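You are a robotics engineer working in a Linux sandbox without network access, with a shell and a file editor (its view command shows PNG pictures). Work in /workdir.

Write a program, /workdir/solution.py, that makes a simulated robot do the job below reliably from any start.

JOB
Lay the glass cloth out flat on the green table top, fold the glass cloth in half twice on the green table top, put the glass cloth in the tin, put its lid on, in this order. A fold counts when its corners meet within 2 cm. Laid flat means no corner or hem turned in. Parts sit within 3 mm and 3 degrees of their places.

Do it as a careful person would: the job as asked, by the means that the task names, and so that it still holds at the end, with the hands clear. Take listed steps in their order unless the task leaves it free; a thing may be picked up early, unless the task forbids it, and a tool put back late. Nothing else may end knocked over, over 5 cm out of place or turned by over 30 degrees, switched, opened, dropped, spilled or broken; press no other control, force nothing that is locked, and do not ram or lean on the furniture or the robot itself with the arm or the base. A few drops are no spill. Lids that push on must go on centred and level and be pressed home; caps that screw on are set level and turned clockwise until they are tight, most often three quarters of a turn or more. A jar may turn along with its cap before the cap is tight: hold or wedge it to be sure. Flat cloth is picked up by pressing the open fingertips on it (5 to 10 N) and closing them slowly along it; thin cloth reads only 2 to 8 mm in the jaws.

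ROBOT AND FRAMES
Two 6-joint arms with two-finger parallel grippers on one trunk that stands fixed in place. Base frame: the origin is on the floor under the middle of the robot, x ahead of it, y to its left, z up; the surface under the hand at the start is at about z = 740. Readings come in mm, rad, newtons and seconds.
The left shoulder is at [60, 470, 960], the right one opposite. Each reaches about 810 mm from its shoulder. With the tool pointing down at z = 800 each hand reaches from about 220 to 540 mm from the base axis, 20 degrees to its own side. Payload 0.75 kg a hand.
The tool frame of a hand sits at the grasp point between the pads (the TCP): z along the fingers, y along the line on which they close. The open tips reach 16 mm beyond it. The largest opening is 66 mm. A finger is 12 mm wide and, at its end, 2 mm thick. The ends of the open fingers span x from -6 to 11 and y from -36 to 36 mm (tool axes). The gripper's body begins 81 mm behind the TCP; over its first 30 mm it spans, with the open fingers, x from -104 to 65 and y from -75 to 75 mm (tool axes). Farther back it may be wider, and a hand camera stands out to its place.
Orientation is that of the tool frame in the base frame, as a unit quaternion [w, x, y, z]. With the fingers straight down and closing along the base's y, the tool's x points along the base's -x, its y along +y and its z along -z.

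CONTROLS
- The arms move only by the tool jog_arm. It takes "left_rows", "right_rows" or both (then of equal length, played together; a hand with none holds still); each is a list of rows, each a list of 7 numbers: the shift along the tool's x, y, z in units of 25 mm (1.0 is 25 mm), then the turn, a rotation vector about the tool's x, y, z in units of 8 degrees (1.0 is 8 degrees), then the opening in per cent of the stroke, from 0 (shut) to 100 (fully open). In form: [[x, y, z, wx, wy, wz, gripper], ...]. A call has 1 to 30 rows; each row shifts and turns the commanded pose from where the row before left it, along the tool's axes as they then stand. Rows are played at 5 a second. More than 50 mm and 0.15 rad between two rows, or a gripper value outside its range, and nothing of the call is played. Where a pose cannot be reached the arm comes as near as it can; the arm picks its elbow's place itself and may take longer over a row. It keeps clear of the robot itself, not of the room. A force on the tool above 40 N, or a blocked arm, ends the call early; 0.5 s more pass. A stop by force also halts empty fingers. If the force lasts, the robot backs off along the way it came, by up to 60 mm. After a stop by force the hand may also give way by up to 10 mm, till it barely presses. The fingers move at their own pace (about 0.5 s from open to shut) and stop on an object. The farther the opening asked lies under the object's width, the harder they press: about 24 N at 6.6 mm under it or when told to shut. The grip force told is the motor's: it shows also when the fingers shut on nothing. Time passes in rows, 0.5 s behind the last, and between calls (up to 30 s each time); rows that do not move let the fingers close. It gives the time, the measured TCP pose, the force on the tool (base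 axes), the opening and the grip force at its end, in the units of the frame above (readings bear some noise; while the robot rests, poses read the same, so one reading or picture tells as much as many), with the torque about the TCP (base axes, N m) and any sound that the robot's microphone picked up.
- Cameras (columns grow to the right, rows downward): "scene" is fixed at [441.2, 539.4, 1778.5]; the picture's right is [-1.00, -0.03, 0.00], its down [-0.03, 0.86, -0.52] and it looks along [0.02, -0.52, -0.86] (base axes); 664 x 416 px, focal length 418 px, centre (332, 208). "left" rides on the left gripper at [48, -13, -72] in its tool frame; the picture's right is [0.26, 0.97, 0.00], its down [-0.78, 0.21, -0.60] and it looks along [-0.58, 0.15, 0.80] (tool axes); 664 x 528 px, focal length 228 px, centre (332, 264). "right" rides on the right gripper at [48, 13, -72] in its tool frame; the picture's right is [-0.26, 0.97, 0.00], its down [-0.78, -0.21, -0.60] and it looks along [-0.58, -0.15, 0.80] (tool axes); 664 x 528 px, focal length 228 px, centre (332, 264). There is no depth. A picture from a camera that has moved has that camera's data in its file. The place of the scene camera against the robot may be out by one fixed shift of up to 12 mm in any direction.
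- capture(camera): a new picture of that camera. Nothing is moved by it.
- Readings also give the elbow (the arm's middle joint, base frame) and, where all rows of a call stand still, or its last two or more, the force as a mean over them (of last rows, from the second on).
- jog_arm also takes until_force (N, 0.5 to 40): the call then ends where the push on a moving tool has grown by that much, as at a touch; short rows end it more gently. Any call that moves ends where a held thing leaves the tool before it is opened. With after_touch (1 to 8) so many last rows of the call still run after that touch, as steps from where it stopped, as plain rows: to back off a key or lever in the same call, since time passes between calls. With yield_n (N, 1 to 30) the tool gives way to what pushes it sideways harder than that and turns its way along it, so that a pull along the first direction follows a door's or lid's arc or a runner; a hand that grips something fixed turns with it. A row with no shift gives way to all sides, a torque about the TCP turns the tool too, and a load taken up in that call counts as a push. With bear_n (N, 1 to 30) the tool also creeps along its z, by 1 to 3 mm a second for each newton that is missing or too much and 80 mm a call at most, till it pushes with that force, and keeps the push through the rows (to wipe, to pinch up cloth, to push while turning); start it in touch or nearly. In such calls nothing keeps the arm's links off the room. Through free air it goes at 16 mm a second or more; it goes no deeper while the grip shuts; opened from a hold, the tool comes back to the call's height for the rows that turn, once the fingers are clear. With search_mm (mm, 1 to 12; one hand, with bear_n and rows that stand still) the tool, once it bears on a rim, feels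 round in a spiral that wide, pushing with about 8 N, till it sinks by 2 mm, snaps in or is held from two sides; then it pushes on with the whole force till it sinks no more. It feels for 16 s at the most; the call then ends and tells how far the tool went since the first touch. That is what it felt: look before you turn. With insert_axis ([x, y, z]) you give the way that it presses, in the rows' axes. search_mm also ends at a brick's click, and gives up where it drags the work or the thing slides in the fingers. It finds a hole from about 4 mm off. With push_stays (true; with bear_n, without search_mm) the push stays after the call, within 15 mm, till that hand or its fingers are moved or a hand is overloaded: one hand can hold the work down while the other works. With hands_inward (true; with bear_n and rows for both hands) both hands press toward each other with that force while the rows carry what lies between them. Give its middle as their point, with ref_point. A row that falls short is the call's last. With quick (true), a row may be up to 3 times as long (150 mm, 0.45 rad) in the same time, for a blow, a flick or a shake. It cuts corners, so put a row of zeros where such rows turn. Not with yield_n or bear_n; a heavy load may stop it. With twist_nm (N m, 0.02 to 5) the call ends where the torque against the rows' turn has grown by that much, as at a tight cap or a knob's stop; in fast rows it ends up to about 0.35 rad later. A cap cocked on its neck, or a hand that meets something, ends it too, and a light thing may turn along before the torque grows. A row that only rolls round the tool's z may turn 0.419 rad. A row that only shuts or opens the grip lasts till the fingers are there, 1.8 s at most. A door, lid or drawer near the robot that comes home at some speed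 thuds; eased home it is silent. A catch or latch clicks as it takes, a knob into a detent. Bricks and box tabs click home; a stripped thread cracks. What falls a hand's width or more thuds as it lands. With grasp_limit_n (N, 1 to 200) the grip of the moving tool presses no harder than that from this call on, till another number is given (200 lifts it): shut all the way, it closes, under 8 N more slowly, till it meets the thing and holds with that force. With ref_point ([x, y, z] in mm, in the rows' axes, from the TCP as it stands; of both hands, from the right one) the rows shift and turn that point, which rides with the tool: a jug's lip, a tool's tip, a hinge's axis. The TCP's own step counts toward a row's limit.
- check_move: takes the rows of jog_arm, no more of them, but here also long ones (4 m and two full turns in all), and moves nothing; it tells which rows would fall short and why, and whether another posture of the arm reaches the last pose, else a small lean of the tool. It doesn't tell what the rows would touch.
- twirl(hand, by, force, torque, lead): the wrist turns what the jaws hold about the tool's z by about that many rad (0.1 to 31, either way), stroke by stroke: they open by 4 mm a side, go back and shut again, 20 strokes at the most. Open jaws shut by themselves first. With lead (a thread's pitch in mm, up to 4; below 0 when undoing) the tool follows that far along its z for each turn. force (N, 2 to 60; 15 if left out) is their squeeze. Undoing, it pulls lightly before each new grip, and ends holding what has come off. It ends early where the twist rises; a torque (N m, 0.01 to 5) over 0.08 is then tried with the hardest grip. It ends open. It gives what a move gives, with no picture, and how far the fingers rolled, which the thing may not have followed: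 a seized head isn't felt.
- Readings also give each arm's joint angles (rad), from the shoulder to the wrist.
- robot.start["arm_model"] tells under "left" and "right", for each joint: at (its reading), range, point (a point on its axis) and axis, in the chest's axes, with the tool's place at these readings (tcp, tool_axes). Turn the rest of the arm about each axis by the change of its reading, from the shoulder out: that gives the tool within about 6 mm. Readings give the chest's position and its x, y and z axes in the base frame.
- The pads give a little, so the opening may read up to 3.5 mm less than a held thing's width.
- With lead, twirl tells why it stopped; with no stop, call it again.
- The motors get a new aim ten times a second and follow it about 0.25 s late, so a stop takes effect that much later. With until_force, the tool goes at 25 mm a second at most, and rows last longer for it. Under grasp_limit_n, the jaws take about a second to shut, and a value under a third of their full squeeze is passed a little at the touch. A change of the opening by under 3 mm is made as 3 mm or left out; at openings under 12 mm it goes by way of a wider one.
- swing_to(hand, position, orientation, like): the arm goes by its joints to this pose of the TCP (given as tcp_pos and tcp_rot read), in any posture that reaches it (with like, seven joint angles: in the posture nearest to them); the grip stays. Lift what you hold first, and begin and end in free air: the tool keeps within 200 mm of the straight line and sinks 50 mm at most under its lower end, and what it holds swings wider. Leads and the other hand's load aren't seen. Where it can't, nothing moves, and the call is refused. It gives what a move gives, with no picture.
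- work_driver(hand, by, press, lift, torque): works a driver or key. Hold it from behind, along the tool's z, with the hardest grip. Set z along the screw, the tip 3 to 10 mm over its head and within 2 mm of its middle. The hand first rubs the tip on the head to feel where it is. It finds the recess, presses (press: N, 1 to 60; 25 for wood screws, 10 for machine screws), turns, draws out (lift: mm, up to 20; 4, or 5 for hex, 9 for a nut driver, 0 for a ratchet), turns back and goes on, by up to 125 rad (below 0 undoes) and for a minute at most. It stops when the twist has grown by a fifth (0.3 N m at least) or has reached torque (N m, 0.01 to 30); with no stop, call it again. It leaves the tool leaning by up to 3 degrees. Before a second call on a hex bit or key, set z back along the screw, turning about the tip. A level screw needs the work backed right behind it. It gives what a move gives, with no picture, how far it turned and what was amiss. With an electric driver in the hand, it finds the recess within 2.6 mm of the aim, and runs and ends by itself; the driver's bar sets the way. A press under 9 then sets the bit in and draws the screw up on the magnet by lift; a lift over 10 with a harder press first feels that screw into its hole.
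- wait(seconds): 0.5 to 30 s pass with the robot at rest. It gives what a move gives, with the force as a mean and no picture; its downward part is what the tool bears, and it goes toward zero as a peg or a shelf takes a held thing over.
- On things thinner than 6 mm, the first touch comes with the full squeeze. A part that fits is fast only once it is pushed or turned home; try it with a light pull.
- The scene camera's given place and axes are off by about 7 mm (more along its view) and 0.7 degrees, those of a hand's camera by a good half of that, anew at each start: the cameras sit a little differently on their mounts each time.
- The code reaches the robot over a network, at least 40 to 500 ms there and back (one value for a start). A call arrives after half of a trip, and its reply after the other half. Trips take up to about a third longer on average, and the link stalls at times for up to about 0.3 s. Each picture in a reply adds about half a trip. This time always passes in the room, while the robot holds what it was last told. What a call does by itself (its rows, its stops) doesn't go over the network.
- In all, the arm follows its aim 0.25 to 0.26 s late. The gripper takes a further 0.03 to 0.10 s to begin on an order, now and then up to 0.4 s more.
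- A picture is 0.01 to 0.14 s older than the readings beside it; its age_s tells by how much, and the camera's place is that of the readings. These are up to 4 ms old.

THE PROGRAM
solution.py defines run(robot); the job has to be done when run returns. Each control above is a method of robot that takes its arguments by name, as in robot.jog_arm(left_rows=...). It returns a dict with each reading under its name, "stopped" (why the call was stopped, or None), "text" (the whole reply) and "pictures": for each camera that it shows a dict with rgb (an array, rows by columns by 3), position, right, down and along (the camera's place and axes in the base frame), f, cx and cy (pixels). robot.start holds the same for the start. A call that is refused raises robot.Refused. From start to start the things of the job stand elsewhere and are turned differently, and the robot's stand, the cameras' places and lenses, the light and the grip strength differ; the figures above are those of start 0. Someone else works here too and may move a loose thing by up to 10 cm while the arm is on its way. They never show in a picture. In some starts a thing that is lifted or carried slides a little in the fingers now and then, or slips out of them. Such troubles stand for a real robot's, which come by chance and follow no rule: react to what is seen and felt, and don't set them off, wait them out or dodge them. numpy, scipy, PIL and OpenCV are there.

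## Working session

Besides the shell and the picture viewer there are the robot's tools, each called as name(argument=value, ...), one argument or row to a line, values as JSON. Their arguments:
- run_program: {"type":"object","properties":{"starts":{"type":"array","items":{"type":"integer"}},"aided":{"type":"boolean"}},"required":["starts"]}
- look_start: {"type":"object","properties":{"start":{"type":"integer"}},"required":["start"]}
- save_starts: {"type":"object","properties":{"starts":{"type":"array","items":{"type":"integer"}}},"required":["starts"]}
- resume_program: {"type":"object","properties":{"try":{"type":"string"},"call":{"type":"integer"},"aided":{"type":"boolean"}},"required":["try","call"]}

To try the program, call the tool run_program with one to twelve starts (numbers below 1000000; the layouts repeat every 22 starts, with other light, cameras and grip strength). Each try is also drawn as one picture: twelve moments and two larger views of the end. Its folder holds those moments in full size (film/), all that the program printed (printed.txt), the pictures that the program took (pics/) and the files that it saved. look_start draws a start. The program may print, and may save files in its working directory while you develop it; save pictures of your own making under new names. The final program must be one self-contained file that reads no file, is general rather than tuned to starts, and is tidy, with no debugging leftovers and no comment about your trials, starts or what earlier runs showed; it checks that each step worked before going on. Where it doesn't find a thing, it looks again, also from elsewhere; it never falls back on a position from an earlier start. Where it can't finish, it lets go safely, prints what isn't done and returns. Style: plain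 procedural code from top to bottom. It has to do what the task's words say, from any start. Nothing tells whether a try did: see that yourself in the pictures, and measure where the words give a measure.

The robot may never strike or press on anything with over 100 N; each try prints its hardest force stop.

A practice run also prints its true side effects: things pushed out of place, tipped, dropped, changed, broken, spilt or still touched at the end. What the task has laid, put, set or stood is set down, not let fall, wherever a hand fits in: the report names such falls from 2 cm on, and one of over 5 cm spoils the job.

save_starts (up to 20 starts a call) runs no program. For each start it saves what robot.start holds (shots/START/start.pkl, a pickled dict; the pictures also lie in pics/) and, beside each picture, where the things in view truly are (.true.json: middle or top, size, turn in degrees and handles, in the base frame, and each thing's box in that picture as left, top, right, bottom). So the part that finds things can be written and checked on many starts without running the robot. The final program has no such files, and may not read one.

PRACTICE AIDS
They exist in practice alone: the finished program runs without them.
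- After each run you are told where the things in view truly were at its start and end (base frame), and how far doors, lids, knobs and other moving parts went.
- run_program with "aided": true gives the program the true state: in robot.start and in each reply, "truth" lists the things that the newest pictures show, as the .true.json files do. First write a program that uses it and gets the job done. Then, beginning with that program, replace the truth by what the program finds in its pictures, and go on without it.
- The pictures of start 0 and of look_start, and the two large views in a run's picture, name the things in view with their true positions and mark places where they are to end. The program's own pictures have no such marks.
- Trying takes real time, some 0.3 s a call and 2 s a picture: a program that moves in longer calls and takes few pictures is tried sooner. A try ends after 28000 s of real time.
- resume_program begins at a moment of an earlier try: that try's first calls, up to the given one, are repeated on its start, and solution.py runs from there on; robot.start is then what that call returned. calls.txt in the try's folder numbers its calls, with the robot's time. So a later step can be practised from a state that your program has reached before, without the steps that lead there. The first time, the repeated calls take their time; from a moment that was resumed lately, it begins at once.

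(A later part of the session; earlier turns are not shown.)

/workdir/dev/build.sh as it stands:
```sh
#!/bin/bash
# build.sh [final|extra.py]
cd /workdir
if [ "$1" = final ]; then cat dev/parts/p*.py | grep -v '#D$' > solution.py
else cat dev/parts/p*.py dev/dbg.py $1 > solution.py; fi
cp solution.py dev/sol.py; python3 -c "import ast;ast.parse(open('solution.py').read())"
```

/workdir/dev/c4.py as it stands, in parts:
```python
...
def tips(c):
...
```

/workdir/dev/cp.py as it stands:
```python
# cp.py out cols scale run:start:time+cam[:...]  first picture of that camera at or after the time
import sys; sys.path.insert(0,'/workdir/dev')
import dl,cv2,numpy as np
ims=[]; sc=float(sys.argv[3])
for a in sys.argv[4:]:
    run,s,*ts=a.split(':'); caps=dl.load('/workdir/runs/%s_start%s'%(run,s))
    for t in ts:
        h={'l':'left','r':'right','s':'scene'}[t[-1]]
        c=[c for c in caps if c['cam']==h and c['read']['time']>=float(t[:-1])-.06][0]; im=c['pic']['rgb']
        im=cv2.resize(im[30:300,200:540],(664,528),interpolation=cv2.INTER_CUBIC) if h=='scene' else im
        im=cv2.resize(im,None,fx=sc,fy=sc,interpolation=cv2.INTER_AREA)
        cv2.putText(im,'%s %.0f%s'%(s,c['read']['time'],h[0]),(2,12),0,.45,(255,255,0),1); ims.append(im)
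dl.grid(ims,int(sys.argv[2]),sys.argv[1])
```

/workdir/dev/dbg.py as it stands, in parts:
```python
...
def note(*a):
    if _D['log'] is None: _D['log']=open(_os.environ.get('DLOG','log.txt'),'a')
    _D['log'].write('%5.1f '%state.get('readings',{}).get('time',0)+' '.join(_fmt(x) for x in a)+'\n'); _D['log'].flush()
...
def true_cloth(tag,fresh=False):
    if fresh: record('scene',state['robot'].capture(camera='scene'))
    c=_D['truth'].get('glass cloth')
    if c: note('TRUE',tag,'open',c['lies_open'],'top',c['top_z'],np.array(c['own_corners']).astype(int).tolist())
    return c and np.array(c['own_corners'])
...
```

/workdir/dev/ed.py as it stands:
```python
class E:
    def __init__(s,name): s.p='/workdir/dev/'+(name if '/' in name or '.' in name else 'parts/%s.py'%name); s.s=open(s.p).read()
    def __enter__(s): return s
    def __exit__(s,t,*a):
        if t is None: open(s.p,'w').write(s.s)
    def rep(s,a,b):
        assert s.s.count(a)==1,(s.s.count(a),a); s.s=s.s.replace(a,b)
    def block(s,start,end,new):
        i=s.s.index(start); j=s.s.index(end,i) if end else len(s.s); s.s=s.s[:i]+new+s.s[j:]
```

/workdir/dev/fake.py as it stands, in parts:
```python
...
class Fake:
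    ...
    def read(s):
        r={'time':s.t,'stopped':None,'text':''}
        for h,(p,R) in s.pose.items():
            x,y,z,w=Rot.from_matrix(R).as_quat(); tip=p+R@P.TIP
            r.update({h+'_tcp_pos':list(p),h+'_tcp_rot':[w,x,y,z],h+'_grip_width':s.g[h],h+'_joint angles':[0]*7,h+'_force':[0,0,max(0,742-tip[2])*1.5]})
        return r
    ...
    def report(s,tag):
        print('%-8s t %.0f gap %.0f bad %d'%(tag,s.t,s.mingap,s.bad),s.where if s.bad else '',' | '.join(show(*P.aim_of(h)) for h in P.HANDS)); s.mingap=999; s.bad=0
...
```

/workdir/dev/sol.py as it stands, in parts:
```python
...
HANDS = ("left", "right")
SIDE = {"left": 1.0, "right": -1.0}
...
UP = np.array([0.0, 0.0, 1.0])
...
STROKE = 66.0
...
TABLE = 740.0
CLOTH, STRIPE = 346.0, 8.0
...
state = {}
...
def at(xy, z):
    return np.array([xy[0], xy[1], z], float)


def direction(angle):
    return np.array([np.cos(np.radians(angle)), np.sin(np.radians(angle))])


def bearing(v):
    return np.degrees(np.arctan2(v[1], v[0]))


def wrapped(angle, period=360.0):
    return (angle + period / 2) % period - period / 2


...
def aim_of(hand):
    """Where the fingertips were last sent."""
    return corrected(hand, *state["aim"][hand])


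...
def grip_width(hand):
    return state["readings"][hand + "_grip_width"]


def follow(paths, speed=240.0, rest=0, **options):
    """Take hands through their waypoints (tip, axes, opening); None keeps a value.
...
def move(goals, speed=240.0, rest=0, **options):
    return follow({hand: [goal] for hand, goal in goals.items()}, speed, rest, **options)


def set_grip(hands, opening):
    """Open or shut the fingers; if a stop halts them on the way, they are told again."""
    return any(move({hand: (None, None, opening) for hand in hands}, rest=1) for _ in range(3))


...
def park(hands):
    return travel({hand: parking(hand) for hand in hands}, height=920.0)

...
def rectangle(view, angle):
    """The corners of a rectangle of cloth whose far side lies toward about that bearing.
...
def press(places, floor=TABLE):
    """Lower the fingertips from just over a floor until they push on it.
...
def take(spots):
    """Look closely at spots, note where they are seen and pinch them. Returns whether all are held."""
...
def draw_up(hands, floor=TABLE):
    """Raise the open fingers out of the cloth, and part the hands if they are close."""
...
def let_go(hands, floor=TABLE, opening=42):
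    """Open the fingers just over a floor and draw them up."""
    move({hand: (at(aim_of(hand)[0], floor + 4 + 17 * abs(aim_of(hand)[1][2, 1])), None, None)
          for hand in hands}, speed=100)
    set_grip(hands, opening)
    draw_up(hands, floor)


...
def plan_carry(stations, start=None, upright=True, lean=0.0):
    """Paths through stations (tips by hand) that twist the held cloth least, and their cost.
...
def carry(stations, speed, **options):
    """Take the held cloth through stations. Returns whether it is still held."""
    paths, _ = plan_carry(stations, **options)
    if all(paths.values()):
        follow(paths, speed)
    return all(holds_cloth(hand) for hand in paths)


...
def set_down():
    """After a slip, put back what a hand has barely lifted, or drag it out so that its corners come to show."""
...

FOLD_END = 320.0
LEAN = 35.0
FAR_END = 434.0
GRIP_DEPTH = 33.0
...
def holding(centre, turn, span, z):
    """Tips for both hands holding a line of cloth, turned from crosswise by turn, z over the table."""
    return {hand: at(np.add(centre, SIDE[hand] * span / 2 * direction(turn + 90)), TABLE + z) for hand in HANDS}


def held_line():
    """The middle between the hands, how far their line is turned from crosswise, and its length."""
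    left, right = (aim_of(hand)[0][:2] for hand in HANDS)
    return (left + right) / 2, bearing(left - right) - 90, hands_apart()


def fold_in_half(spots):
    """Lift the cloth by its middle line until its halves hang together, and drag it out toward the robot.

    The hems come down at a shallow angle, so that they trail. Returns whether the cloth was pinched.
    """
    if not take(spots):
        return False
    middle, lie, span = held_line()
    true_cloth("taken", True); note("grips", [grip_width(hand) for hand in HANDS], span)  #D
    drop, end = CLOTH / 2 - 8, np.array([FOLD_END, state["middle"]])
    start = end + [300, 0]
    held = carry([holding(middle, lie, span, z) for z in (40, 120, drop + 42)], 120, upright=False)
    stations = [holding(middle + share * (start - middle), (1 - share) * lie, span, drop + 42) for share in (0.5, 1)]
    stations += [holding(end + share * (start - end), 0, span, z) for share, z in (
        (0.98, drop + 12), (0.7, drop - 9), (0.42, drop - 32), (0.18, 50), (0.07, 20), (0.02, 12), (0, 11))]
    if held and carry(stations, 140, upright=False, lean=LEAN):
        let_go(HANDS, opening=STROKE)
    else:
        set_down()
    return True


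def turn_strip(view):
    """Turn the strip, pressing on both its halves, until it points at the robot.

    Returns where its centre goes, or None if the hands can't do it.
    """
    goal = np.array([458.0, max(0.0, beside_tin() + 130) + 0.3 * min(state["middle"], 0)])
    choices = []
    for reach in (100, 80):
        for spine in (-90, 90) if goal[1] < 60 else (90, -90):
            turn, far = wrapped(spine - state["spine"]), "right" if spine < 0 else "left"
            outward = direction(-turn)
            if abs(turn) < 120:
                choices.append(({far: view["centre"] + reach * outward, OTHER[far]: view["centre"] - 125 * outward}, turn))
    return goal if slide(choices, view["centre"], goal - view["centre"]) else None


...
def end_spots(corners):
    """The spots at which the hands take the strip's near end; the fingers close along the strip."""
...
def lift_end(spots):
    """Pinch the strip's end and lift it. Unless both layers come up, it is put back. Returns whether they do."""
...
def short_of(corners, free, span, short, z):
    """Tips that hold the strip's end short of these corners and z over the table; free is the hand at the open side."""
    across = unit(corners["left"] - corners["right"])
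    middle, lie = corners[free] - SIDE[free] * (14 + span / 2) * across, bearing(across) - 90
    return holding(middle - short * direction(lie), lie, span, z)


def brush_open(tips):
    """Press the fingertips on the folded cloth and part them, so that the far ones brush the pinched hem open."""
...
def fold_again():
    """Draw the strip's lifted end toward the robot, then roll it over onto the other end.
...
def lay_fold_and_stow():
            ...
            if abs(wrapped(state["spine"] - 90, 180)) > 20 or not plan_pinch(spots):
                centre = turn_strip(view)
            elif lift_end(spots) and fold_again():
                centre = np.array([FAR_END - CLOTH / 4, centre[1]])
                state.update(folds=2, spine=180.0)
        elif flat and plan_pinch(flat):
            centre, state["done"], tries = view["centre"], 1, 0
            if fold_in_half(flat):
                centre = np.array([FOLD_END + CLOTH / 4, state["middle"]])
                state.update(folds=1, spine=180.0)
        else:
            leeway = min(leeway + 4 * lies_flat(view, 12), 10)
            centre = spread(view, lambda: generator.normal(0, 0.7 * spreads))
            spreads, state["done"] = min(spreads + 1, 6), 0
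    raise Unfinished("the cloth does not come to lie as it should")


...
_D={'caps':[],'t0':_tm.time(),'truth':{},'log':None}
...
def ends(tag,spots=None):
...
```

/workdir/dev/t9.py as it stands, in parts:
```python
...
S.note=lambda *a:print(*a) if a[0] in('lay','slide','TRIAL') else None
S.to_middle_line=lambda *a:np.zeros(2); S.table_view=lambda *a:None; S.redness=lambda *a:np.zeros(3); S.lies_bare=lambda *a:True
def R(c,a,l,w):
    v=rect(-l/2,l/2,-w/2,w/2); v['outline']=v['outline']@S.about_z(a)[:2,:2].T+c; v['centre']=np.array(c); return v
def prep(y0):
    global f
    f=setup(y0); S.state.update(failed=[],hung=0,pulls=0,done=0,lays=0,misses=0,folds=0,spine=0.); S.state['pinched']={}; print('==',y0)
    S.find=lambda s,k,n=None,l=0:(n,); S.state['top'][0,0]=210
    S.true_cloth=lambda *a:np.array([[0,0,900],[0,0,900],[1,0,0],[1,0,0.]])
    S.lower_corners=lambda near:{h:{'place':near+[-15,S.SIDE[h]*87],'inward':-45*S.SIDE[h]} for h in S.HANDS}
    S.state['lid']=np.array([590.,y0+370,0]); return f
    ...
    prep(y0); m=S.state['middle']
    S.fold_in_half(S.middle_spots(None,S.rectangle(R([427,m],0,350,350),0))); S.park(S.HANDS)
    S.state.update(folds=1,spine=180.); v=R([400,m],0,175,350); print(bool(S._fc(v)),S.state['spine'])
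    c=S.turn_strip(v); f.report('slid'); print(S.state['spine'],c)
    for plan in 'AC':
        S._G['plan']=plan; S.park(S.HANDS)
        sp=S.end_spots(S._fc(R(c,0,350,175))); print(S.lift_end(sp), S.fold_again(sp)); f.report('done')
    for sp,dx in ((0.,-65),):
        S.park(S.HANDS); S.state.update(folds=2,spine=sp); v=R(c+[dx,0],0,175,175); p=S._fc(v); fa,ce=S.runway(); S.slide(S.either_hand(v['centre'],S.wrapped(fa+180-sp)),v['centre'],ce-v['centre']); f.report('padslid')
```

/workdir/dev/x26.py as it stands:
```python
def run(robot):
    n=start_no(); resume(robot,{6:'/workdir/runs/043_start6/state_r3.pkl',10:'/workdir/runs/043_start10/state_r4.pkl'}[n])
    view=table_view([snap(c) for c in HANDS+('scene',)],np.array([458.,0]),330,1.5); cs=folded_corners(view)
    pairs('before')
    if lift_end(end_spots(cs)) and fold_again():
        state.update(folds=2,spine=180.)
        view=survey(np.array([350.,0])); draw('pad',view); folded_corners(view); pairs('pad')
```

```bash
cd /workdir; python3 - <<'E'
s=open('dev/t9.py').read()
s=s.replace("S.lower_corners=lambda near:{h:{'place':near+[-15,S.SIDE[h]*87],'inward':-45*S.SIDE[h]} for h in S.HANDS}","S.far_corners=lambda near:{h:near+[float(os.environ.get('DX',0)),S.SIDE[h]*87] for h in S.HANDS}")
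s=s.replace("""    for plan in 'AC':
        S._G['plan']=plan; S.park(S.HANDS)
        sp=S.end_spots(S._fc(R(c,0,350,175))); print(S.lift_end(sp), S.fold_again(sp)); f.report('done')""","""    S.park(S.HANDS)
    sp=S.end_spots(S._fc(R(c,0,350,175))); print(S.lift_end(sp), S.fold_again()); f.report('done')""")
s=s.replace("for sp,dx in ((0.,-65),):","for sp,dx in ((180.,-110),):").replace("S.to_middle_line=","S._fc=getattr(S,'_fc',S.folded_corners); S.to_middle_line=")
open('dev/t9.py','w').write(s)
E
cd /tmp; V=1 python3 /workdir/dev/t9.py -35 2>&1 | cut -c1-220 | tail -40; DX=15 python3 /workdir/dev/t9.py -135 65 165 2>&1 | cut -c1-220
```

```text
== -35
pinch    t 13 gap 48 bad 0  (427 163 754) hd -90 tl -0 ro 0 | (427 -163 754) hd 90 tl -0 ro 0
       (427 163 780) hd -90 tl -0 ro 0 | (427 -163 780) hd 90 tl -0 ro 0
       (427 163 860) hd -90 tl -0 ro 0 | (427 -163 860) hd 90 tl -0 ro 0
       (427 163 947) hd -90 tl -0 ro 0 | (427 -163 947) hd 90 tl -0 ro 0
       (524 163 947) hd -90 tl 0 ro 35 | (524 -163 947) hd 90 tl -0 ro -35
       (620 163 947) hd -90 tl 0 ro 35 | (620 -163 947) hd 90 tl -0 ro -35
       (614 163 917) hd -90 tl 0 ro 35 | (614 -163 917) hd 90 tl -0 ro -35
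       (530 163 896) hd -90 tl 0 ro 35 | (530 -163 896) hd 90 tl -0 ro -35
       (446 163 873) hd -90 tl 0 ro 35 | (446 -163 873) hd 90 tl -0 ro -35
       (374 163 790) hd -90 tl 0 ro 35 | (374 -163 790) hd 90 tl -0 ro -35
       (341 163 760) hd -90 tl 0 ro 35 | (341 -163 760) hd 90 tl -0 ro -35
       (326 163 752) hd -90 tl 0 ro 35 | (326 -163 752) hd 90 tl -0 ro -35
       (320 163 751) hd -90 tl 0 ro 35 | (320 -163 751) hd 90 tl -0 ro -35
end      t 22 gap 48 bad 0  (320 163 751) hd -90 tl 0 ro 35 | (320 -163 751) hd 90 tl -0 ro -35
True 180.0
slide {'right': array([ 400., -100.]), 'left': array([400., 125.])} 90.0
slid     t 42 gap 36 bad 0  (330 3 830) hd -50 tl -0 ro 0 | (555 -3 830) hd 68 tl 36 ro 0
270.0 [458.   0.]
pinch    t 65 gap 20 bad 0  (317 73 754) hd 90 tl -4 ro -2 | (315 -76 754) hd 90 tl 28 ro 0
       (352 73 800) hd 90 tl -5 ro 0 | (350 -76 800) hd 90 tl 30 ro 0
       (280 73 870) hd 91 tl -5 ro 0 | (280 -76 870) hd 91 tl 30 ro 0
       (215 73 925) hd 91 tl -10 ro 10 | (215 -76 925) hd 91 tl 30 ro 0
       (284 73 900) hd 91 tl -5 ro 10 | (284 -76 900) hd 91 tl 30 ro 10
       (349 73 852) hd 91 tl -5 ro 25 | (349 -76 852) hd 91 tl 30 ro 25
       (381 72 812) hd 91 tl -5 ro 30 | (381 -77 812) hd 91 tl 30 ro 30
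       (397 72 775) hd 91 tl -5 ro 30 | (397 -77 775) hd 91 tl 30 ro 30
       (434 72 802) hd 91 tl -10 ro 25 | (434 -77 802) hd 91 tl 30 ro 25
True True
done     t 89 gap 36 bad 0  (410 115 830) hd 91 tl -5 ro 0 | (410 -121 830) hd 91 tl 30 ro 0
slide {'left': array([348.,   0.])} 90.0
padslid  t 107 gap 24 bad 0  (407 -104 830) hd -54 tl 30 ro 0 | (150 -200 930) hd 70 tl -0 ro 0
== -135
pinch    t 14 gap 47 bad 0  (427 75 754) hd -90 tl -0 ro 0 | (427 -251 754) hd 90 tl -0 ro 0
end      t 22 gap 43 bad 0  (320 75 751) hd -90 tl 5 ro 35 | (320 -251 751) hd 90 tl -10 ro -35
True 180.0
slide {'right': array([ 400., -188.]), 'left': array([400.,  37.])} 90.0
slid     t 44 gap 31 bad 0  (330 -22 830) hd -55 tl -0 ro 0 | (553 -30 830) hd 63 tl 30 ro 0
270.0 [458.  -26.4]
pinch    t 65 gap 6 bad 0  (317 45 754) hd 85 tl 0 ro -2 | (315 -102 754) hd 90 tl 28 ro 0
True True
done     t 89 gap 36 bad 0  (424 89 830) hd 84 tl -0 ro 0 | (425 -146 830) hd 91 tl 35 ro 0
slide {'right': array([348. , -26.4])} 90.0
padslid  t 108 gap 102 bad 0  (150 200 930) hd -70 tl -0 ro 0 | (407 -213 830) hd 98 tl -0 ro 0
== 65
pinch    t 13 gap 48 bad 0  (427 209 754) hd -90 tl -0 ro 0 | (427 -117 754) hd 90 tl -0 ro 0
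end      t 22 gap 48 bad 0  (320 209 751) hd -90 tl -5 ro 35 | (320 -117 751) hd 90 tl 5 ro -35
True 180.0
slide {'right': array([400., -54.]), 'left': array([400., 171.])} 90.0
slid     t 44 gap 37 bad 0  (328 4 830) hd 32 tl -0 ro 0 | (555 -4 830) hd 51 tl 33 ro 0
270.0 [458.   0.]
pinch    t 65 gap 24 bad 16 ('right', array([311.5, -79.4, 734. ]), np.True_) (317 73 754) hd 90 tl -4 ro -2 | (315 -74 754) hd 95 tl 24 ro 0
c 9      t 82 gap 28 bad 4 ('right', array([416. , -74.9, 755. ]), np.True_) (449 72 802) hd 91 tl -19 ro 25 | (449 -75 802) hd 98 tl 28 ro 25
True True
done     t 90 gap 39 bad 12 ('right', array([424.7, -78.7, 737.5]), np.True_) (425 116 830) hd 91 tl -5 ro -0 | (425 -119 830) hd 98 tl 30 ro 0
slide {'left': array([348.,   0.])} 90.0
padslid  t 107 gap 34 bad 0  (407 -4 830) hd -32 tl 6 ro 0 | (150 -200 930) hd 70 tl -0 ro 0
== 165
pinch    t 14 gap 68 bad 0  (427 309 754) hd -90 tl -0 ro 0 | (427 -17 754) hd 90 tl 8 ro 0
end      t 23 gap 51 bad 0  (320 309 751) hd -90 tl -5 ro 25 | (320 -17 751) hd 90 tl 10 ro -35
True 180.0
slide {'left': array([400., 246.]), 'right': array([400.,  21.])} -90.0
slid     t 45 gap 38 bad 0  (553 66 830) hd -58 tl 21 ro 0 | (329 57 830) hd 17 tl 12 ro 0
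90.0 [458.   62.7]
pinch    t 66 gap 21 bad 2 ('right', array([289. ,  -6.7, 782. ]), np.False_) (315 138 754) hd -90 tl 28 ro 0 | (317 -9 754) hd -85 tl 0 ro 2
True True
done     t 91 gap 36 bad 0  (423 184 830) hd -91 tl 30 ro 0 | (425 -53 830) hd -85 tl -10 ro 0
slide {'left': array([348. ,  62.7])} 90.0
padslid  t 108 gap 80 bad 0  (407 95 830) hd -8 tl -0 ro 0 | (150 -200 930) hd 70 tl -0 ro 0
```

```bash
cd /workdir; PYTHONPATH=dev python3 - <<'E'
from ed import E
with E('p6') as e:
    e.block('def fold_in_half(spots):','def turn_strip(view):','''def fold_in_half(spots):
    """Lift the cloth by its middle line until its halves hang together, and drag it out over the table's edge.

    That wipes open what is turned under. Returns whether the cloth was pinched.
    """
    if not take(spots):
        return False
    middle, lie, span = held_line()
    true_cloth("taken", True); note("grips", [grip_width(hand) for hand in HANDS], span)  #D
    edge, y = state["top"][0, 0], state["middle"]
    hanging = [holding(middle, lie, span, z) for z in (40, 120, 210)]
    hanging += [holding([edge + x, y], 0, span, z) for x, z in ((60, 210), (-36, 210), (-36, 120), (55, 112))]
    dragged = [holding([edge + x, y], 0, span, z) for x, z in ((135, 72), (195, 34), (230, 15), (245, 11))]
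    if carry(hanging, 120, upright=False) and carry(dragged, 120, upright=False, lean=-30):
        let_go(HANDS, opening=STROKE)
    else:
        set_down()
    return True


''')
    e.rep('FOLD_END = 320.0\nLEAN = 35.0\n','')
    e.rep('if goal[1] < 60 else','if state["middle"] <= 0 else')
with E('p9') as e:
    e.rep('''centre = np.array([FOLD_END + CLOTH / 4, state["middle"]])
                state.update(folds=1, spine=180.0)''','''centre = np.array([state["top"][0, 0] + 160, state["middle"]])
                state.update(folds=1, spine=0.0)''')
s=open('dev/t9.py').read()
s=s.replace("S.state.update(folds=1,spine=180.); v=R([400,m]","S.state.update(folds=1,spine=0.); v=R([368,m]")
open('dev/t9.py','w').write(s)
E
dev/build.sh dev/x26.py; cd /tmp; V=1 python3 /workdir/dev/t9.py -35 2>&1 | cut -c1-220 | head -18; DX=15 python3 /workdir/dev/t9.py -135 -85 65 165 2>&1 | cut -c1-220
```

```text
== -35
pinch    t 13 gap 48 bad 0  (427 163 754) hd -90 tl -0 ro 0 | (427 -163 754) hd 90 tl -0 ro 0
       (427 163 780) hd -90 tl -0 ro 0 | (427 -163 780) hd 90 tl -0 ro 0
       (427 163 860) hd -90 tl -0 ro 0 | (427 -163 860) hd 90 tl -0 ro 0
       (427 163 950) hd -90 tl -0 ro 0 | (427 -163 950) hd 90 tl -0 ro 0
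       (270 163 950) hd -90 tl -0 ro 0 | (270 -163 950) hd 90 tl -0 ro 0
       (174 163 950) hd -90 tl -0 ro 0 | (174 -163 950) hd 90 tl -0 ro 0
       (174 163 860) hd -90 tl -0 ro 0 | (174 -163 860) hd 90 tl -0 ro 0
       (265 163 852) hd -90 tl -0 ro 0 | (265 -163 852) hd 90 tl -0 ro 0
       (345 163 812) hd -90 tl -0 ro -30 | (345 -163 812) hd 90 tl 0 ro 30
       (405 163 774) hd -90 tl -0 ro -30 | (405 -163 774) hd 90 tl 0 ro 30
       (440 163 755) hd -90 tl -0 ro -30 | (440 -163 755) hd 90 tl 0 ro 30
       (455 163 751) hd -90 tl 5 ro -30 | (455 -163 751) hd 90 tl 5 ro 30
end      t 23 gap 48 bad 0  (455 163 751) hd -90 tl 5 ro -30 | (455 -163 751) hd 90 tl 5 ro 30
True 0.0
slid     t 29 gap 72 bad 0  (150 200 930) hd -70 tl -0 ro 0 | (150 -200 930) hd 70 tl -0 ro 0
0.0 None
Traceback (most recent call last):
== -135
pinch    t 14 gap 47 bad 0  (427 75 754) hd -90 tl -0 ro 0 | (427 -251 754) hd 90 tl -0 ro 0
end      t 23 gap 48 bad 0  (455 75 751) hd -90 tl 25 ro -30 | (455 -251 751) hd 90 tl -0 ro 30
True 0.0
slid     t 29 gap 117 bad 0  (150 200 930) hd -70 tl -0 ro 0 | (150 -200 930) hd 70 tl -0 ro 0
0.0 None
Traceback (most recent call last):
  File "/workdir/dev/t9.py", line 35, in <module>
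    sp=S.end_spots(S._fc(R(c,0,350,175))); print(S.lift_end(sp), S.fold_again()); f.report('done')
                         ~^^^^^^^^^^^^^
  File "/workdir/dev/t9.py", line 20, in R
    v=rect(-l/2,l/2,-w/2,w/2); v['outline']=v['outline']@S.about_z(a)[:2,:2].T+c; v['centre']=np.array(c); return v
                                            ~~~~~~~~~~~~~~~~~~~~~~~~~~~~~~~~~~^~
TypeError: unsupported operand type(s) for +: 'float' and 'NoneType'
```

resume_program(
  try="043_start6",
  call=94,
  aided=true,
)

```text
start 6: the program ran to its end; ended at 199 s after 54 calls; force stops 0; side effects: none; picture: runs/047_start6/film.png
truly, at the start (base frame, mm): glass cloth middle [465.0, -1.0, 764.0], its own corners [[409.0, 48.0, 749.0], [372.0, -93.0, 741.0], [538.0, -2.0, 747.0], [461.0, 72.0, 741.0]], 22% lying open; green table top top [570.0, -35.0, 740.0], turned 90.0 degrees; tin top [410.0, -380.0, 744.0], turned -90.0 degrees; tin lid middle [450.0, 277.0, 757.0], turned -157.0 degrees; tin middle [410.0, -380.0, 765.0], turned -90.0 degrees
truly, at the end (base frame, mm): glass cloth middle [382.0, 13.0, 744.0], its own corners [[467.0, 89.0, 746.0], [474.0, 88.0, 742.0], [476.0, 90.0, 744.0], [478.0, 87.0, 745.0]], 26% lying open; green table top top [570.0, -35.0, 740.0], turned 90.0 degrees; tin top [410.0, -380.0, 744.0], turned -90.0 degrees; tin lid middle [589.0, 333.0, 757.0], turned 180.0 degrees; tin middle [410.0, -380.0, 765.0], turned -90.0 degrees; tube sleeve middle [363.0, 529.0, 775.0], turned -90.0 degrees; tube sleeve middle [411.0, 529.0, 775.0], turned -90.0 degrees; blue sample tube middle [459.0, 529.0, 785.0], turned -90.0 degrees; yellow sample tube middle [507.0, 529.0, 785.0], turned -90.0 degrees
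```

```bash
cd /workdir; grep -E "ENDS|closed|lifted|pressed|AIM|lower|PAIRS|folded|LOST" runs/047_start6/log.txt | cut -c1-230; ls runs/047_start6/ runs/047_start6/pics | head -70; cat dev/seq.py
```

```text
141.1 folded? ([356.1 172.7 353.4 176.4] [1.69 1.29 8.6 12.0] [3.7 2.03 2.88 2.09])
141.1 PAIRS before (1 5)
154.8 pressed left=([-0.17 5.3 -0.78] 6.3) right=([-2.72 -0.21 4.7] 11.1)
164.0 closed left=([15.6 -0.91 -0.17] 9.9) right=([17.6 1.59 5.0] 7.4)
165.6 lifted (7.1 7.1)
165.6 ENDS taken l top (2 -1 20) (6 4 31) low (322 -4 2) (323 -1 6) hp 13 lp 5 max 321 xy 321 tip (0 0 0) ref (309 76 745) g (7.1 7.1)
167.9 TRUE lifted open 0.43 top 813.0 ((342 78 804) (631 72 747) (632 75 751) (345 82 813))
167.9 ENDS lifted l top (4 0 23) (7 4 32) low (293 -6 -34) (294 -3 -30) hp 10 lp 5 max 295 xy 290 tip (0 0 0) ref (338 78 781) g (2.80 4.3)
175.7 ENDS out l top (-78 -20 125) (-72 -17 131) low (0 -1 7) (0 1 11) hp 9 lp 5 max 144 xy 82 tip (-91 -20 103) ref (432 98 740) g (2.80 4.3)
175.7 lower [428.7 103.5] [437.3 -75.6] 2.76 179.3 6.0
180.8 ENDS laid l top (-18 -8 31) (-12 -4 35) low (0 0 8) (0 0 14) hp 8 lp 6 max 30 xy 20 tip (-33 -9 9) ref (430 96 740) g (3.7 4.3)
180.8 AIM [8.9 -0.09 0.00] ([0.65 -0.66 -6.4] [-0.85 0.27 -5.9])
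183.8 ENDS up l top (-8 -1 7) (4 -2 7) low (0 -1 4) (0 1 6) hp 12 lp 3 max 12 xy 12 tip (-20 -3 40) ref (442 96 740) g (31.6 32.5)
188.7 pressed left=([-1.36 3.5 1.48] 9.2) right=([0.38 0.20 6.7] 12.5)
188.7 TRUE pressed open 0.26 top 762.0 ((436 94 747) (443 94 743) (444 96 745) (448 93 746))
188.7 ENDS pressed l top (-8 -1 7) (4 -2 6) low (0 -1 3) (0 1 5) hp 12 lp 3 max 12 xy 12 tip (-58 -4 1) ref (444 95 740) g (11.5 12.4)
191.1 ENDS brushed l top (-8 0 6) (4 -2 4) low (0 -2 1) (0 2 3) hp 11 lp 4 max 11 xy 11 tip (-78 3 2) ref (474 82 740) g (53.3 53.0)
192.6 ENDS done l top (-8 0 6) (3 -2 5) low (-1 -1 2) (1 1 4) hp 11 lp 3 max 11 xy 11 tip (-76 44 72) ref (475 89 740) g (55.5 55.8)
198.6 folded? ([179.3 180.0 176.7 183.4] [4.1 8.5 0.83 6.6] [1.32 1.11 1.93 1.62])
198.6 PAIRS pad (3 4 5 8 9 11)
runs/047_start6/:
calls.txt
caps.pkl
d001_hoverl.png
d002_hoverr.png
d003_lower.png
d004_pad.png
film
film.png
log.txt
pics
printed.txt
solution.py

runs/047_start6/pics:
116_left.json
116_left.png
117_right.json
117_right.png
118_scene.json
118_scene.png
119_scene.json
119_scene.png
123_left.json
123_left.png
125_right.json
125_right.png
129_left.json
129_left.png
130_right.json
130_right.png
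136_scene.json
136_scene.png
137_left.json
137_left.png
139_scene.json
139_scene.png
140_left.json
140_left.png
141_left.json
141_left.png
146_scene.json
146_scene.png
147_left.json
147_left.png
148_right.json
148_right.png
152_scene.json
152_scene.png
153_left.json
153_left.png
156_scene.json
156_scene.png
157_left.json
157_left.png
160_scene.json
160_scene.png
161_left.json
161_left.png
163_scene.json
163_scene.png
165_scene.json
165_scene.png
166_left.json
166_left.png
168_left.json
168_left.png
169_right.json
169_right.png
170_scene.json
# seq.py run start cams scale cols [tags]: pictures at each ENDS line
import sys,re,subprocess
run,s,cams,sc,cols=sys.argv[1:6]; tags=sys.argv[6:]
L=[l.split() for l in open('/workdir/runs/%s_start%s/log.txt'%(run,s)) if ' ENDS ' in l]
ts=[l[0]+c for l in L if (l[2] in tags if tags else l[2]!='before') for c in cams]
subprocess.run(['python3','/workdir/dev/cp.py','a',cols,sc,':'.join([run,s]+ts)])
```

```bash
cd /workdir; python3 dev/seq.py 047 6 l 0.75 3; grep -A8 "ENDS pressed" runs/047_start6/log.txt | cut -c1-200
```

```text
188.7 ENDS pressed l top (-8 -1 7) (4 -2 6) low (0 -1 3) (0 1 5) hp 12 lp 3 max 12 xy 12 tip (-58 -4 1) ref (444 95 740) g (11.5 12.4)
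191.1   . l [396.7 85.1 741.6] lag [-8.6 -6.9 3.5] hd 86 tl -1 ro 0 F [-6.2 3.6 13.1] g 53.3 w199
191.1   . r [408.5 -52.6 746.7] lag [-3.6 7.3 9.3] hd 88 tl 36 ro -0 F [-5.7 -3.8 16.2] g 53.0 w199
191.1 TRUE brushed open 0.24 top 767.0 ((467 83 746) (474 81 741) (475 84 743) (478 81 744))
191.1 ENDS brushed l top (-8 0 6) (4 -2 4) low (0 -2 1) (0 2 3) hp 11 lp 4 max 11 xy 11 tip (-78 3 2) ref (474 82 740) g (53.3 53.0)
192.6   . l [399.3 132.9 812.1] lag [-4.2 0.90 -17.9] hd 87 tl 1 ro 1 F [3.8 -4.4 -1.50] g 55.5 w207
192.6   . r [409.7 -102.4 813.9] lag [-4.1 -2.45 -16.1] hd 88 tl 34 ro 1 F [4.1 3.7 -2.70] g 55.8 w207
192.6 TRUE done open 0.26 top 761.0 ((467 89 746) (474 88 742) (476 90 744) (478 87 745))
192.6 ENDS done l top (-8 0 6) (3 -2 5) low (-1 -1 2) (1 1 4) hp 11 lp 3 max 11 xy 11 tip (-76 44 72) ref (475 89 740) g (55.5 55.8)
```

View /workdir/view/a.png

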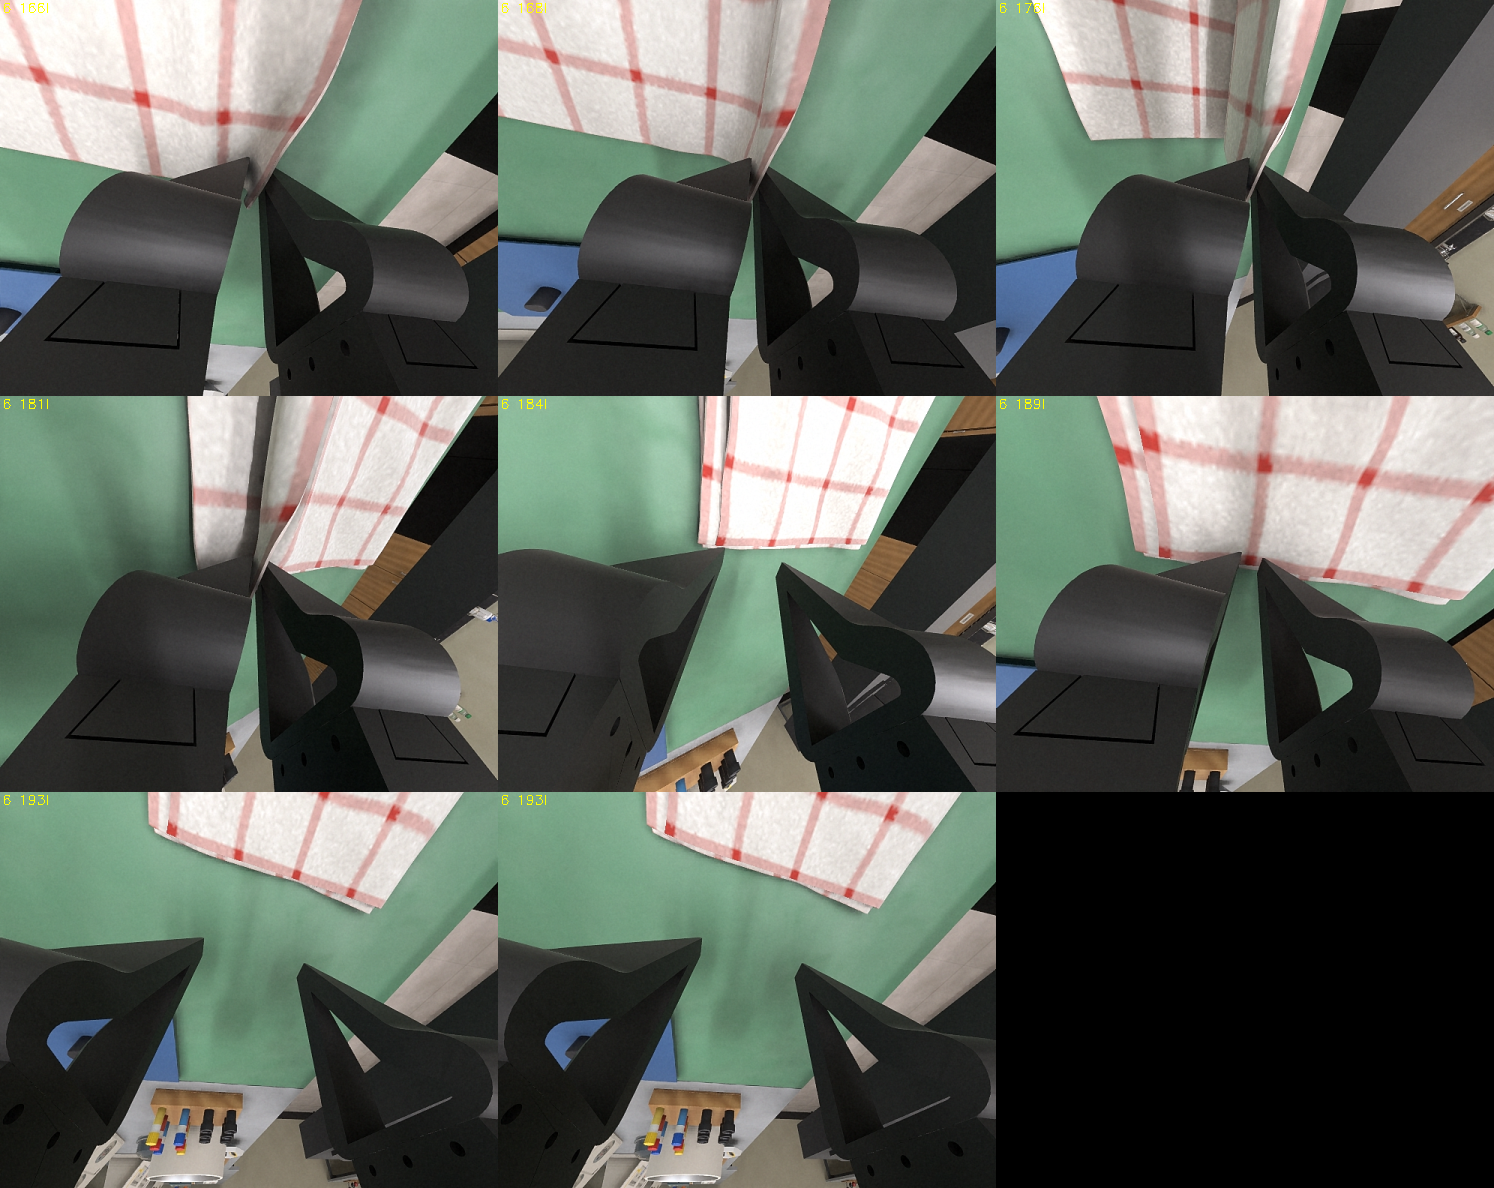

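```bash
cd /workdir; PYTHONPATH=dev python3 - <<'E'
from ed import E
with E('p6') as e:
    e.block('def brush_open(tips):','def fold_again():','''def brush_open(tips):
    """Press on the folded cloth with the near fingertips and open the far ones, which brush the pinched hem open."""
    run = bearing(tips["left"] - tips["right"])
    way, level = at(direction(run - 90), 0.1), cv2.Rodrigues(np.radians(7) * at(direction(run), 0))[0]
    paths, _ = plan_carry([{hand: at(tip, TABLE + z) for hand, tip in tips.items()} for z in (70, 24)],
                          upright=False, lean=6)
    follow({hand: [(tip, axes, 12) for tip, axes, _ in path] for hand, path in paths.items()}, speed=100, rest=3)
    press({hand: tip[:2] for hand, tip in tips.items()}, TABLE + 4)
    ends("pressed")  #D
    follow({hand: [(aim_of(hand)[0] + 18 * share * way, None, 12 + 36 * share) for share in np.linspace(0.2, 1, 5)]
            + [(None, level @ aim_of(hand)[1], None)] for hand in HANDS}, rest=2)
    ends("brushed")  #D
    draw_up(HANDS)


''')
    e.rep('''    set_grip(HANDS, 32)
    carry([short_of(corners, free, span, 0, 62)], 80, upright=False, lean=-25)
''','''    move({hand: (aim_of(hand)[0] + 7 * UP, None, 28) for hand in HANDS}, rest=3)
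    carry([short_of(corners, free, span, 5, 70)], 80, upright=False, lean=-25)
''')
    e.rep('''brush_open(short_of(corners, free, span, GRIP_DEPTH + 10, 0))''','''brush_open(short_of(corners, free, span - 6, GRIP_DEPTH + 9, 0, inset=20))''')
    e.rep('''span, short, z):''','''span, short, z, inset=15):''')
    e.rep('(14 + span / 2)','(inset + span / 2)')
    e.rep('''            turn, far = wrapped(spine - state["spine"]), "right" if spine < 0 else "left"
''','''            turn = wrapped(spine - state["spine"])
            far = "left" if turn < 0 else "right"
''')
with E('p5') as e:
    e.rep('share ** 2 * shift','share ** 1.5 * shift')
E
cat > dev/x27.py <<'E'
_run,_fc=run,folded_corners
def folded_corners(view):
    r=_fc(view); c=true_cloth('chk')
    d=sorted(float(np.linalg.norm((c[i]-c[j])[:2])) for i in range(4) for j in range(i))
    worst=d[1] if state['folds']==1 else d[5]; note('JUDGE',state['folds'],bool(r),worst)
    if state['folds']==2:
        for h in HANDS: pass
    if worst>(24 if state['folds']==1 else 22): return None
    if not r:
        r=rectangle(view,state['spine']+180)
        if r: state['spine']=bearing(r[0]['place']-r[1]['place'])+90
    return r
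def run(robot):
    _D['limit']=430
    _run(robot)
E
dev/build.sh dev/x27.py; cp dev/sol.py /tmp/x27.py; dev/build.sh; cd /tmp; DX=15 python3 /workdir/dev/t9.py 2>&1 | cut -c1-220
```

```text
== -135
pinch    t 14 gap 47 bad 0  (427 75 754) hd -90 tl -0 ro 0 | (427 -251 754) hd 90 tl -0 ro 0
end      t 23 gap 48 bad 0  (455 75 751) hd -90 tl 25 ro -30 | (455 -251 751) hd 90 tl -0 ro 30
True 0.0
slide {'left': array([368.,  12.]), 'right': array([ 368., -213.])} -90.0
slid     t 45 gap 40 bad 0  (555 -22 830) hd -54 tl 39 ro 0 | (329 -30 830) hd -34 tl -0 ro 0
-90.0 [458.  -26.4]
pinch    t 67 gap 32 bad 0  (317 45 754) hd 85 tl 0 ro -2 | (315 -102 754) hd 90 tl 28 ro 0
True True
done     t 92 gap 36 bad 0  (421 83 830) hd 84 tl -0 ro 1 | (422 -146 830) hd 91 tl 35 ro 1
slide {'right': array([348. , -26.4])} 90.0
padslid  t 110 gap 103 bad 0  (150 200 930) hd -70 tl -0 ro 0 | (407 -213 830) hd 96 tl -0 ro 0
== -85
pinch    t 13 gap 48 bad 0  (427 121 754) hd -90 tl -0 ro 0 | (427 -205 754) hd 90 tl -0 ro 0
end      t 23 gap 48 bad 0  (455 121 751) hd -90 tl 15 ro -30 | (455 -205 751) hd 90 tl 0 ro 30
True 0.0
slide {'left': array([368.,  58.]), 'right': array([ 368., -167.])} -90.0
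slid     t 45 gap 34 bad 0  (555 -9 830) hd -51 tl 36 ro 0 | (329 -17 830) hd -31 tl -0 ro 0
-90.0 [458.  -12.6]
pinch    t 66 gap 35 bad 0  (317 61 754) hd 90 tl -4 ro -2 | (315 -88 754) hd 90 tl 28 ro 0
True True
done     t 91 gap 36 bad 0  (422 97 830) hd 91 tl -5 ro 1 | (422 -134 830) hd 91 tl 35 ro 1
slide {'right': array([348. , -12.6])} 90.0
padslid  t 109 gap 95 bad 0  (150 200 930) hd -70 tl -0 ro 0 | (407 -163 830) hd 98 tl -0 ro 0
== -35
pinch    t 13 gap 48 bad 0  (427 163 754) hd -90 tl -0 ro 0 | (427 -163 754) hd 90 tl -0 ro 0
end      t 23 gap 48 bad 0  (455 163 751) hd -90 tl 5 ro -30 | (455 -163 751) hd 90 tl 5 ro 30
True 0.0
slide {'left': array([368., 100.]), 'right': array([ 368., -125.])} -90.0
slid     t 44 gap 29 bad 0  (553 5 830) hd -69 tl 36 ro 0 | (329 -5 830) hd -28 tl -0 ro 0
-90.0 [458.   0.]
pinch    t 65 gap 35 bad 0  (317 74 754) hd 90 tl -4 ro -2 | (315 -76 754) hd 90 tl 28 ro 0
True True
done     t 90 gap 36 bad 0  (422 109 830) hd 91 tl -5 ro 1 | (422 -121 830) hd 91 tl 35 ro 1
slide {'left': array([348.,   0.])} 90.0
padslid  t 108 gap 24 bad 0  (407 -104 830) hd -54 tl 30 ro 0 | (150 -200 930) hd 70 tl -0 ro 0
== 65
pinch    t 13 gap 48 bad 0  (427 209 754) hd -90 tl -0 ro 0 | (427 -117 754) hd 90 tl -0 ro 0
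end      t 23 gap 48 bad 0  (455 209 751) hd -90 tl 0 ro -30 | (455 -117 751) hd 90 tl 5 ro 20
True 0.0
slide {'right': array([368., -54.]), 'left': array([368., 171.])} 90.0
slid     t 45 gap 25 bad 0  (329 4 830) hd -69 tl -0 ro 0 | (555 -4 830) hd 51 tl 33 ro 0
90.0 [458.   0.]
pinch    t 66 gap 7 bad 0  (315 76 754) hd -90 tl 28 ro 0 | (317 -73 754) hd -90 tl -4 ro 2
True True
done     t 91 gap 36 bad 0  (422 121 830) hd -91 tl 35 ro -1 | (422 -109 830) hd -91 tl -5 ro -1
slide {'left': array([348.,   0.])} 90.0
padslid  t 108 gap 34 bad 0  (407 -4 830) hd -32 tl 6 ro 0 | (150 -200 930) hd 70 tl -0 ro 0
== 165
pinch    t 14 gap 68 bad 0  (427 309 754) hd -90 tl -0 ro 0 | (427 -17 754) hd 90 tl 8 ro 0
end      t 23 gap 71 bad 0  (455 309 751) hd -90 tl -0 ro -30 | (455 -17 751) hd 90 tl 20 ro 10
True 0.0
slide {'left': array([368., 246.]), 'right': array([368.,  21.])} -90.0
slid     t 46 gap 31 bad 0  (554 66 830) hd -60 tl 21 ro 0 | (330 58 830) hd 18 tl 9 ro 0
-90.0 [458.   62.7]
pinch    t 66 gap 20 bad 0  (317 136 754) hd 90 tl -12 ro -2 | (315 -13 754) hd -90 tl -16 ro 0
True True
done     t 91 gap 30 bad 13 ('right', array([421.4, -19.5, 737.9]), np.True_) (422 171 830) hd 91 tl -20 ro 1 | (421 -59 830) hd -89 tl -20 ro -1
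slide {'left': array([348. ,  62.7])} 90.0
padslid  t 108 gap 81 bad 0  (407 95 830) hd -7 tl -0 ro 0 | (150 -200 930) hd 70 tl -0 ro 0
```

```bash
cd /workdir; dev/build.sh dev/x27.py
```

```text
(no output)
```

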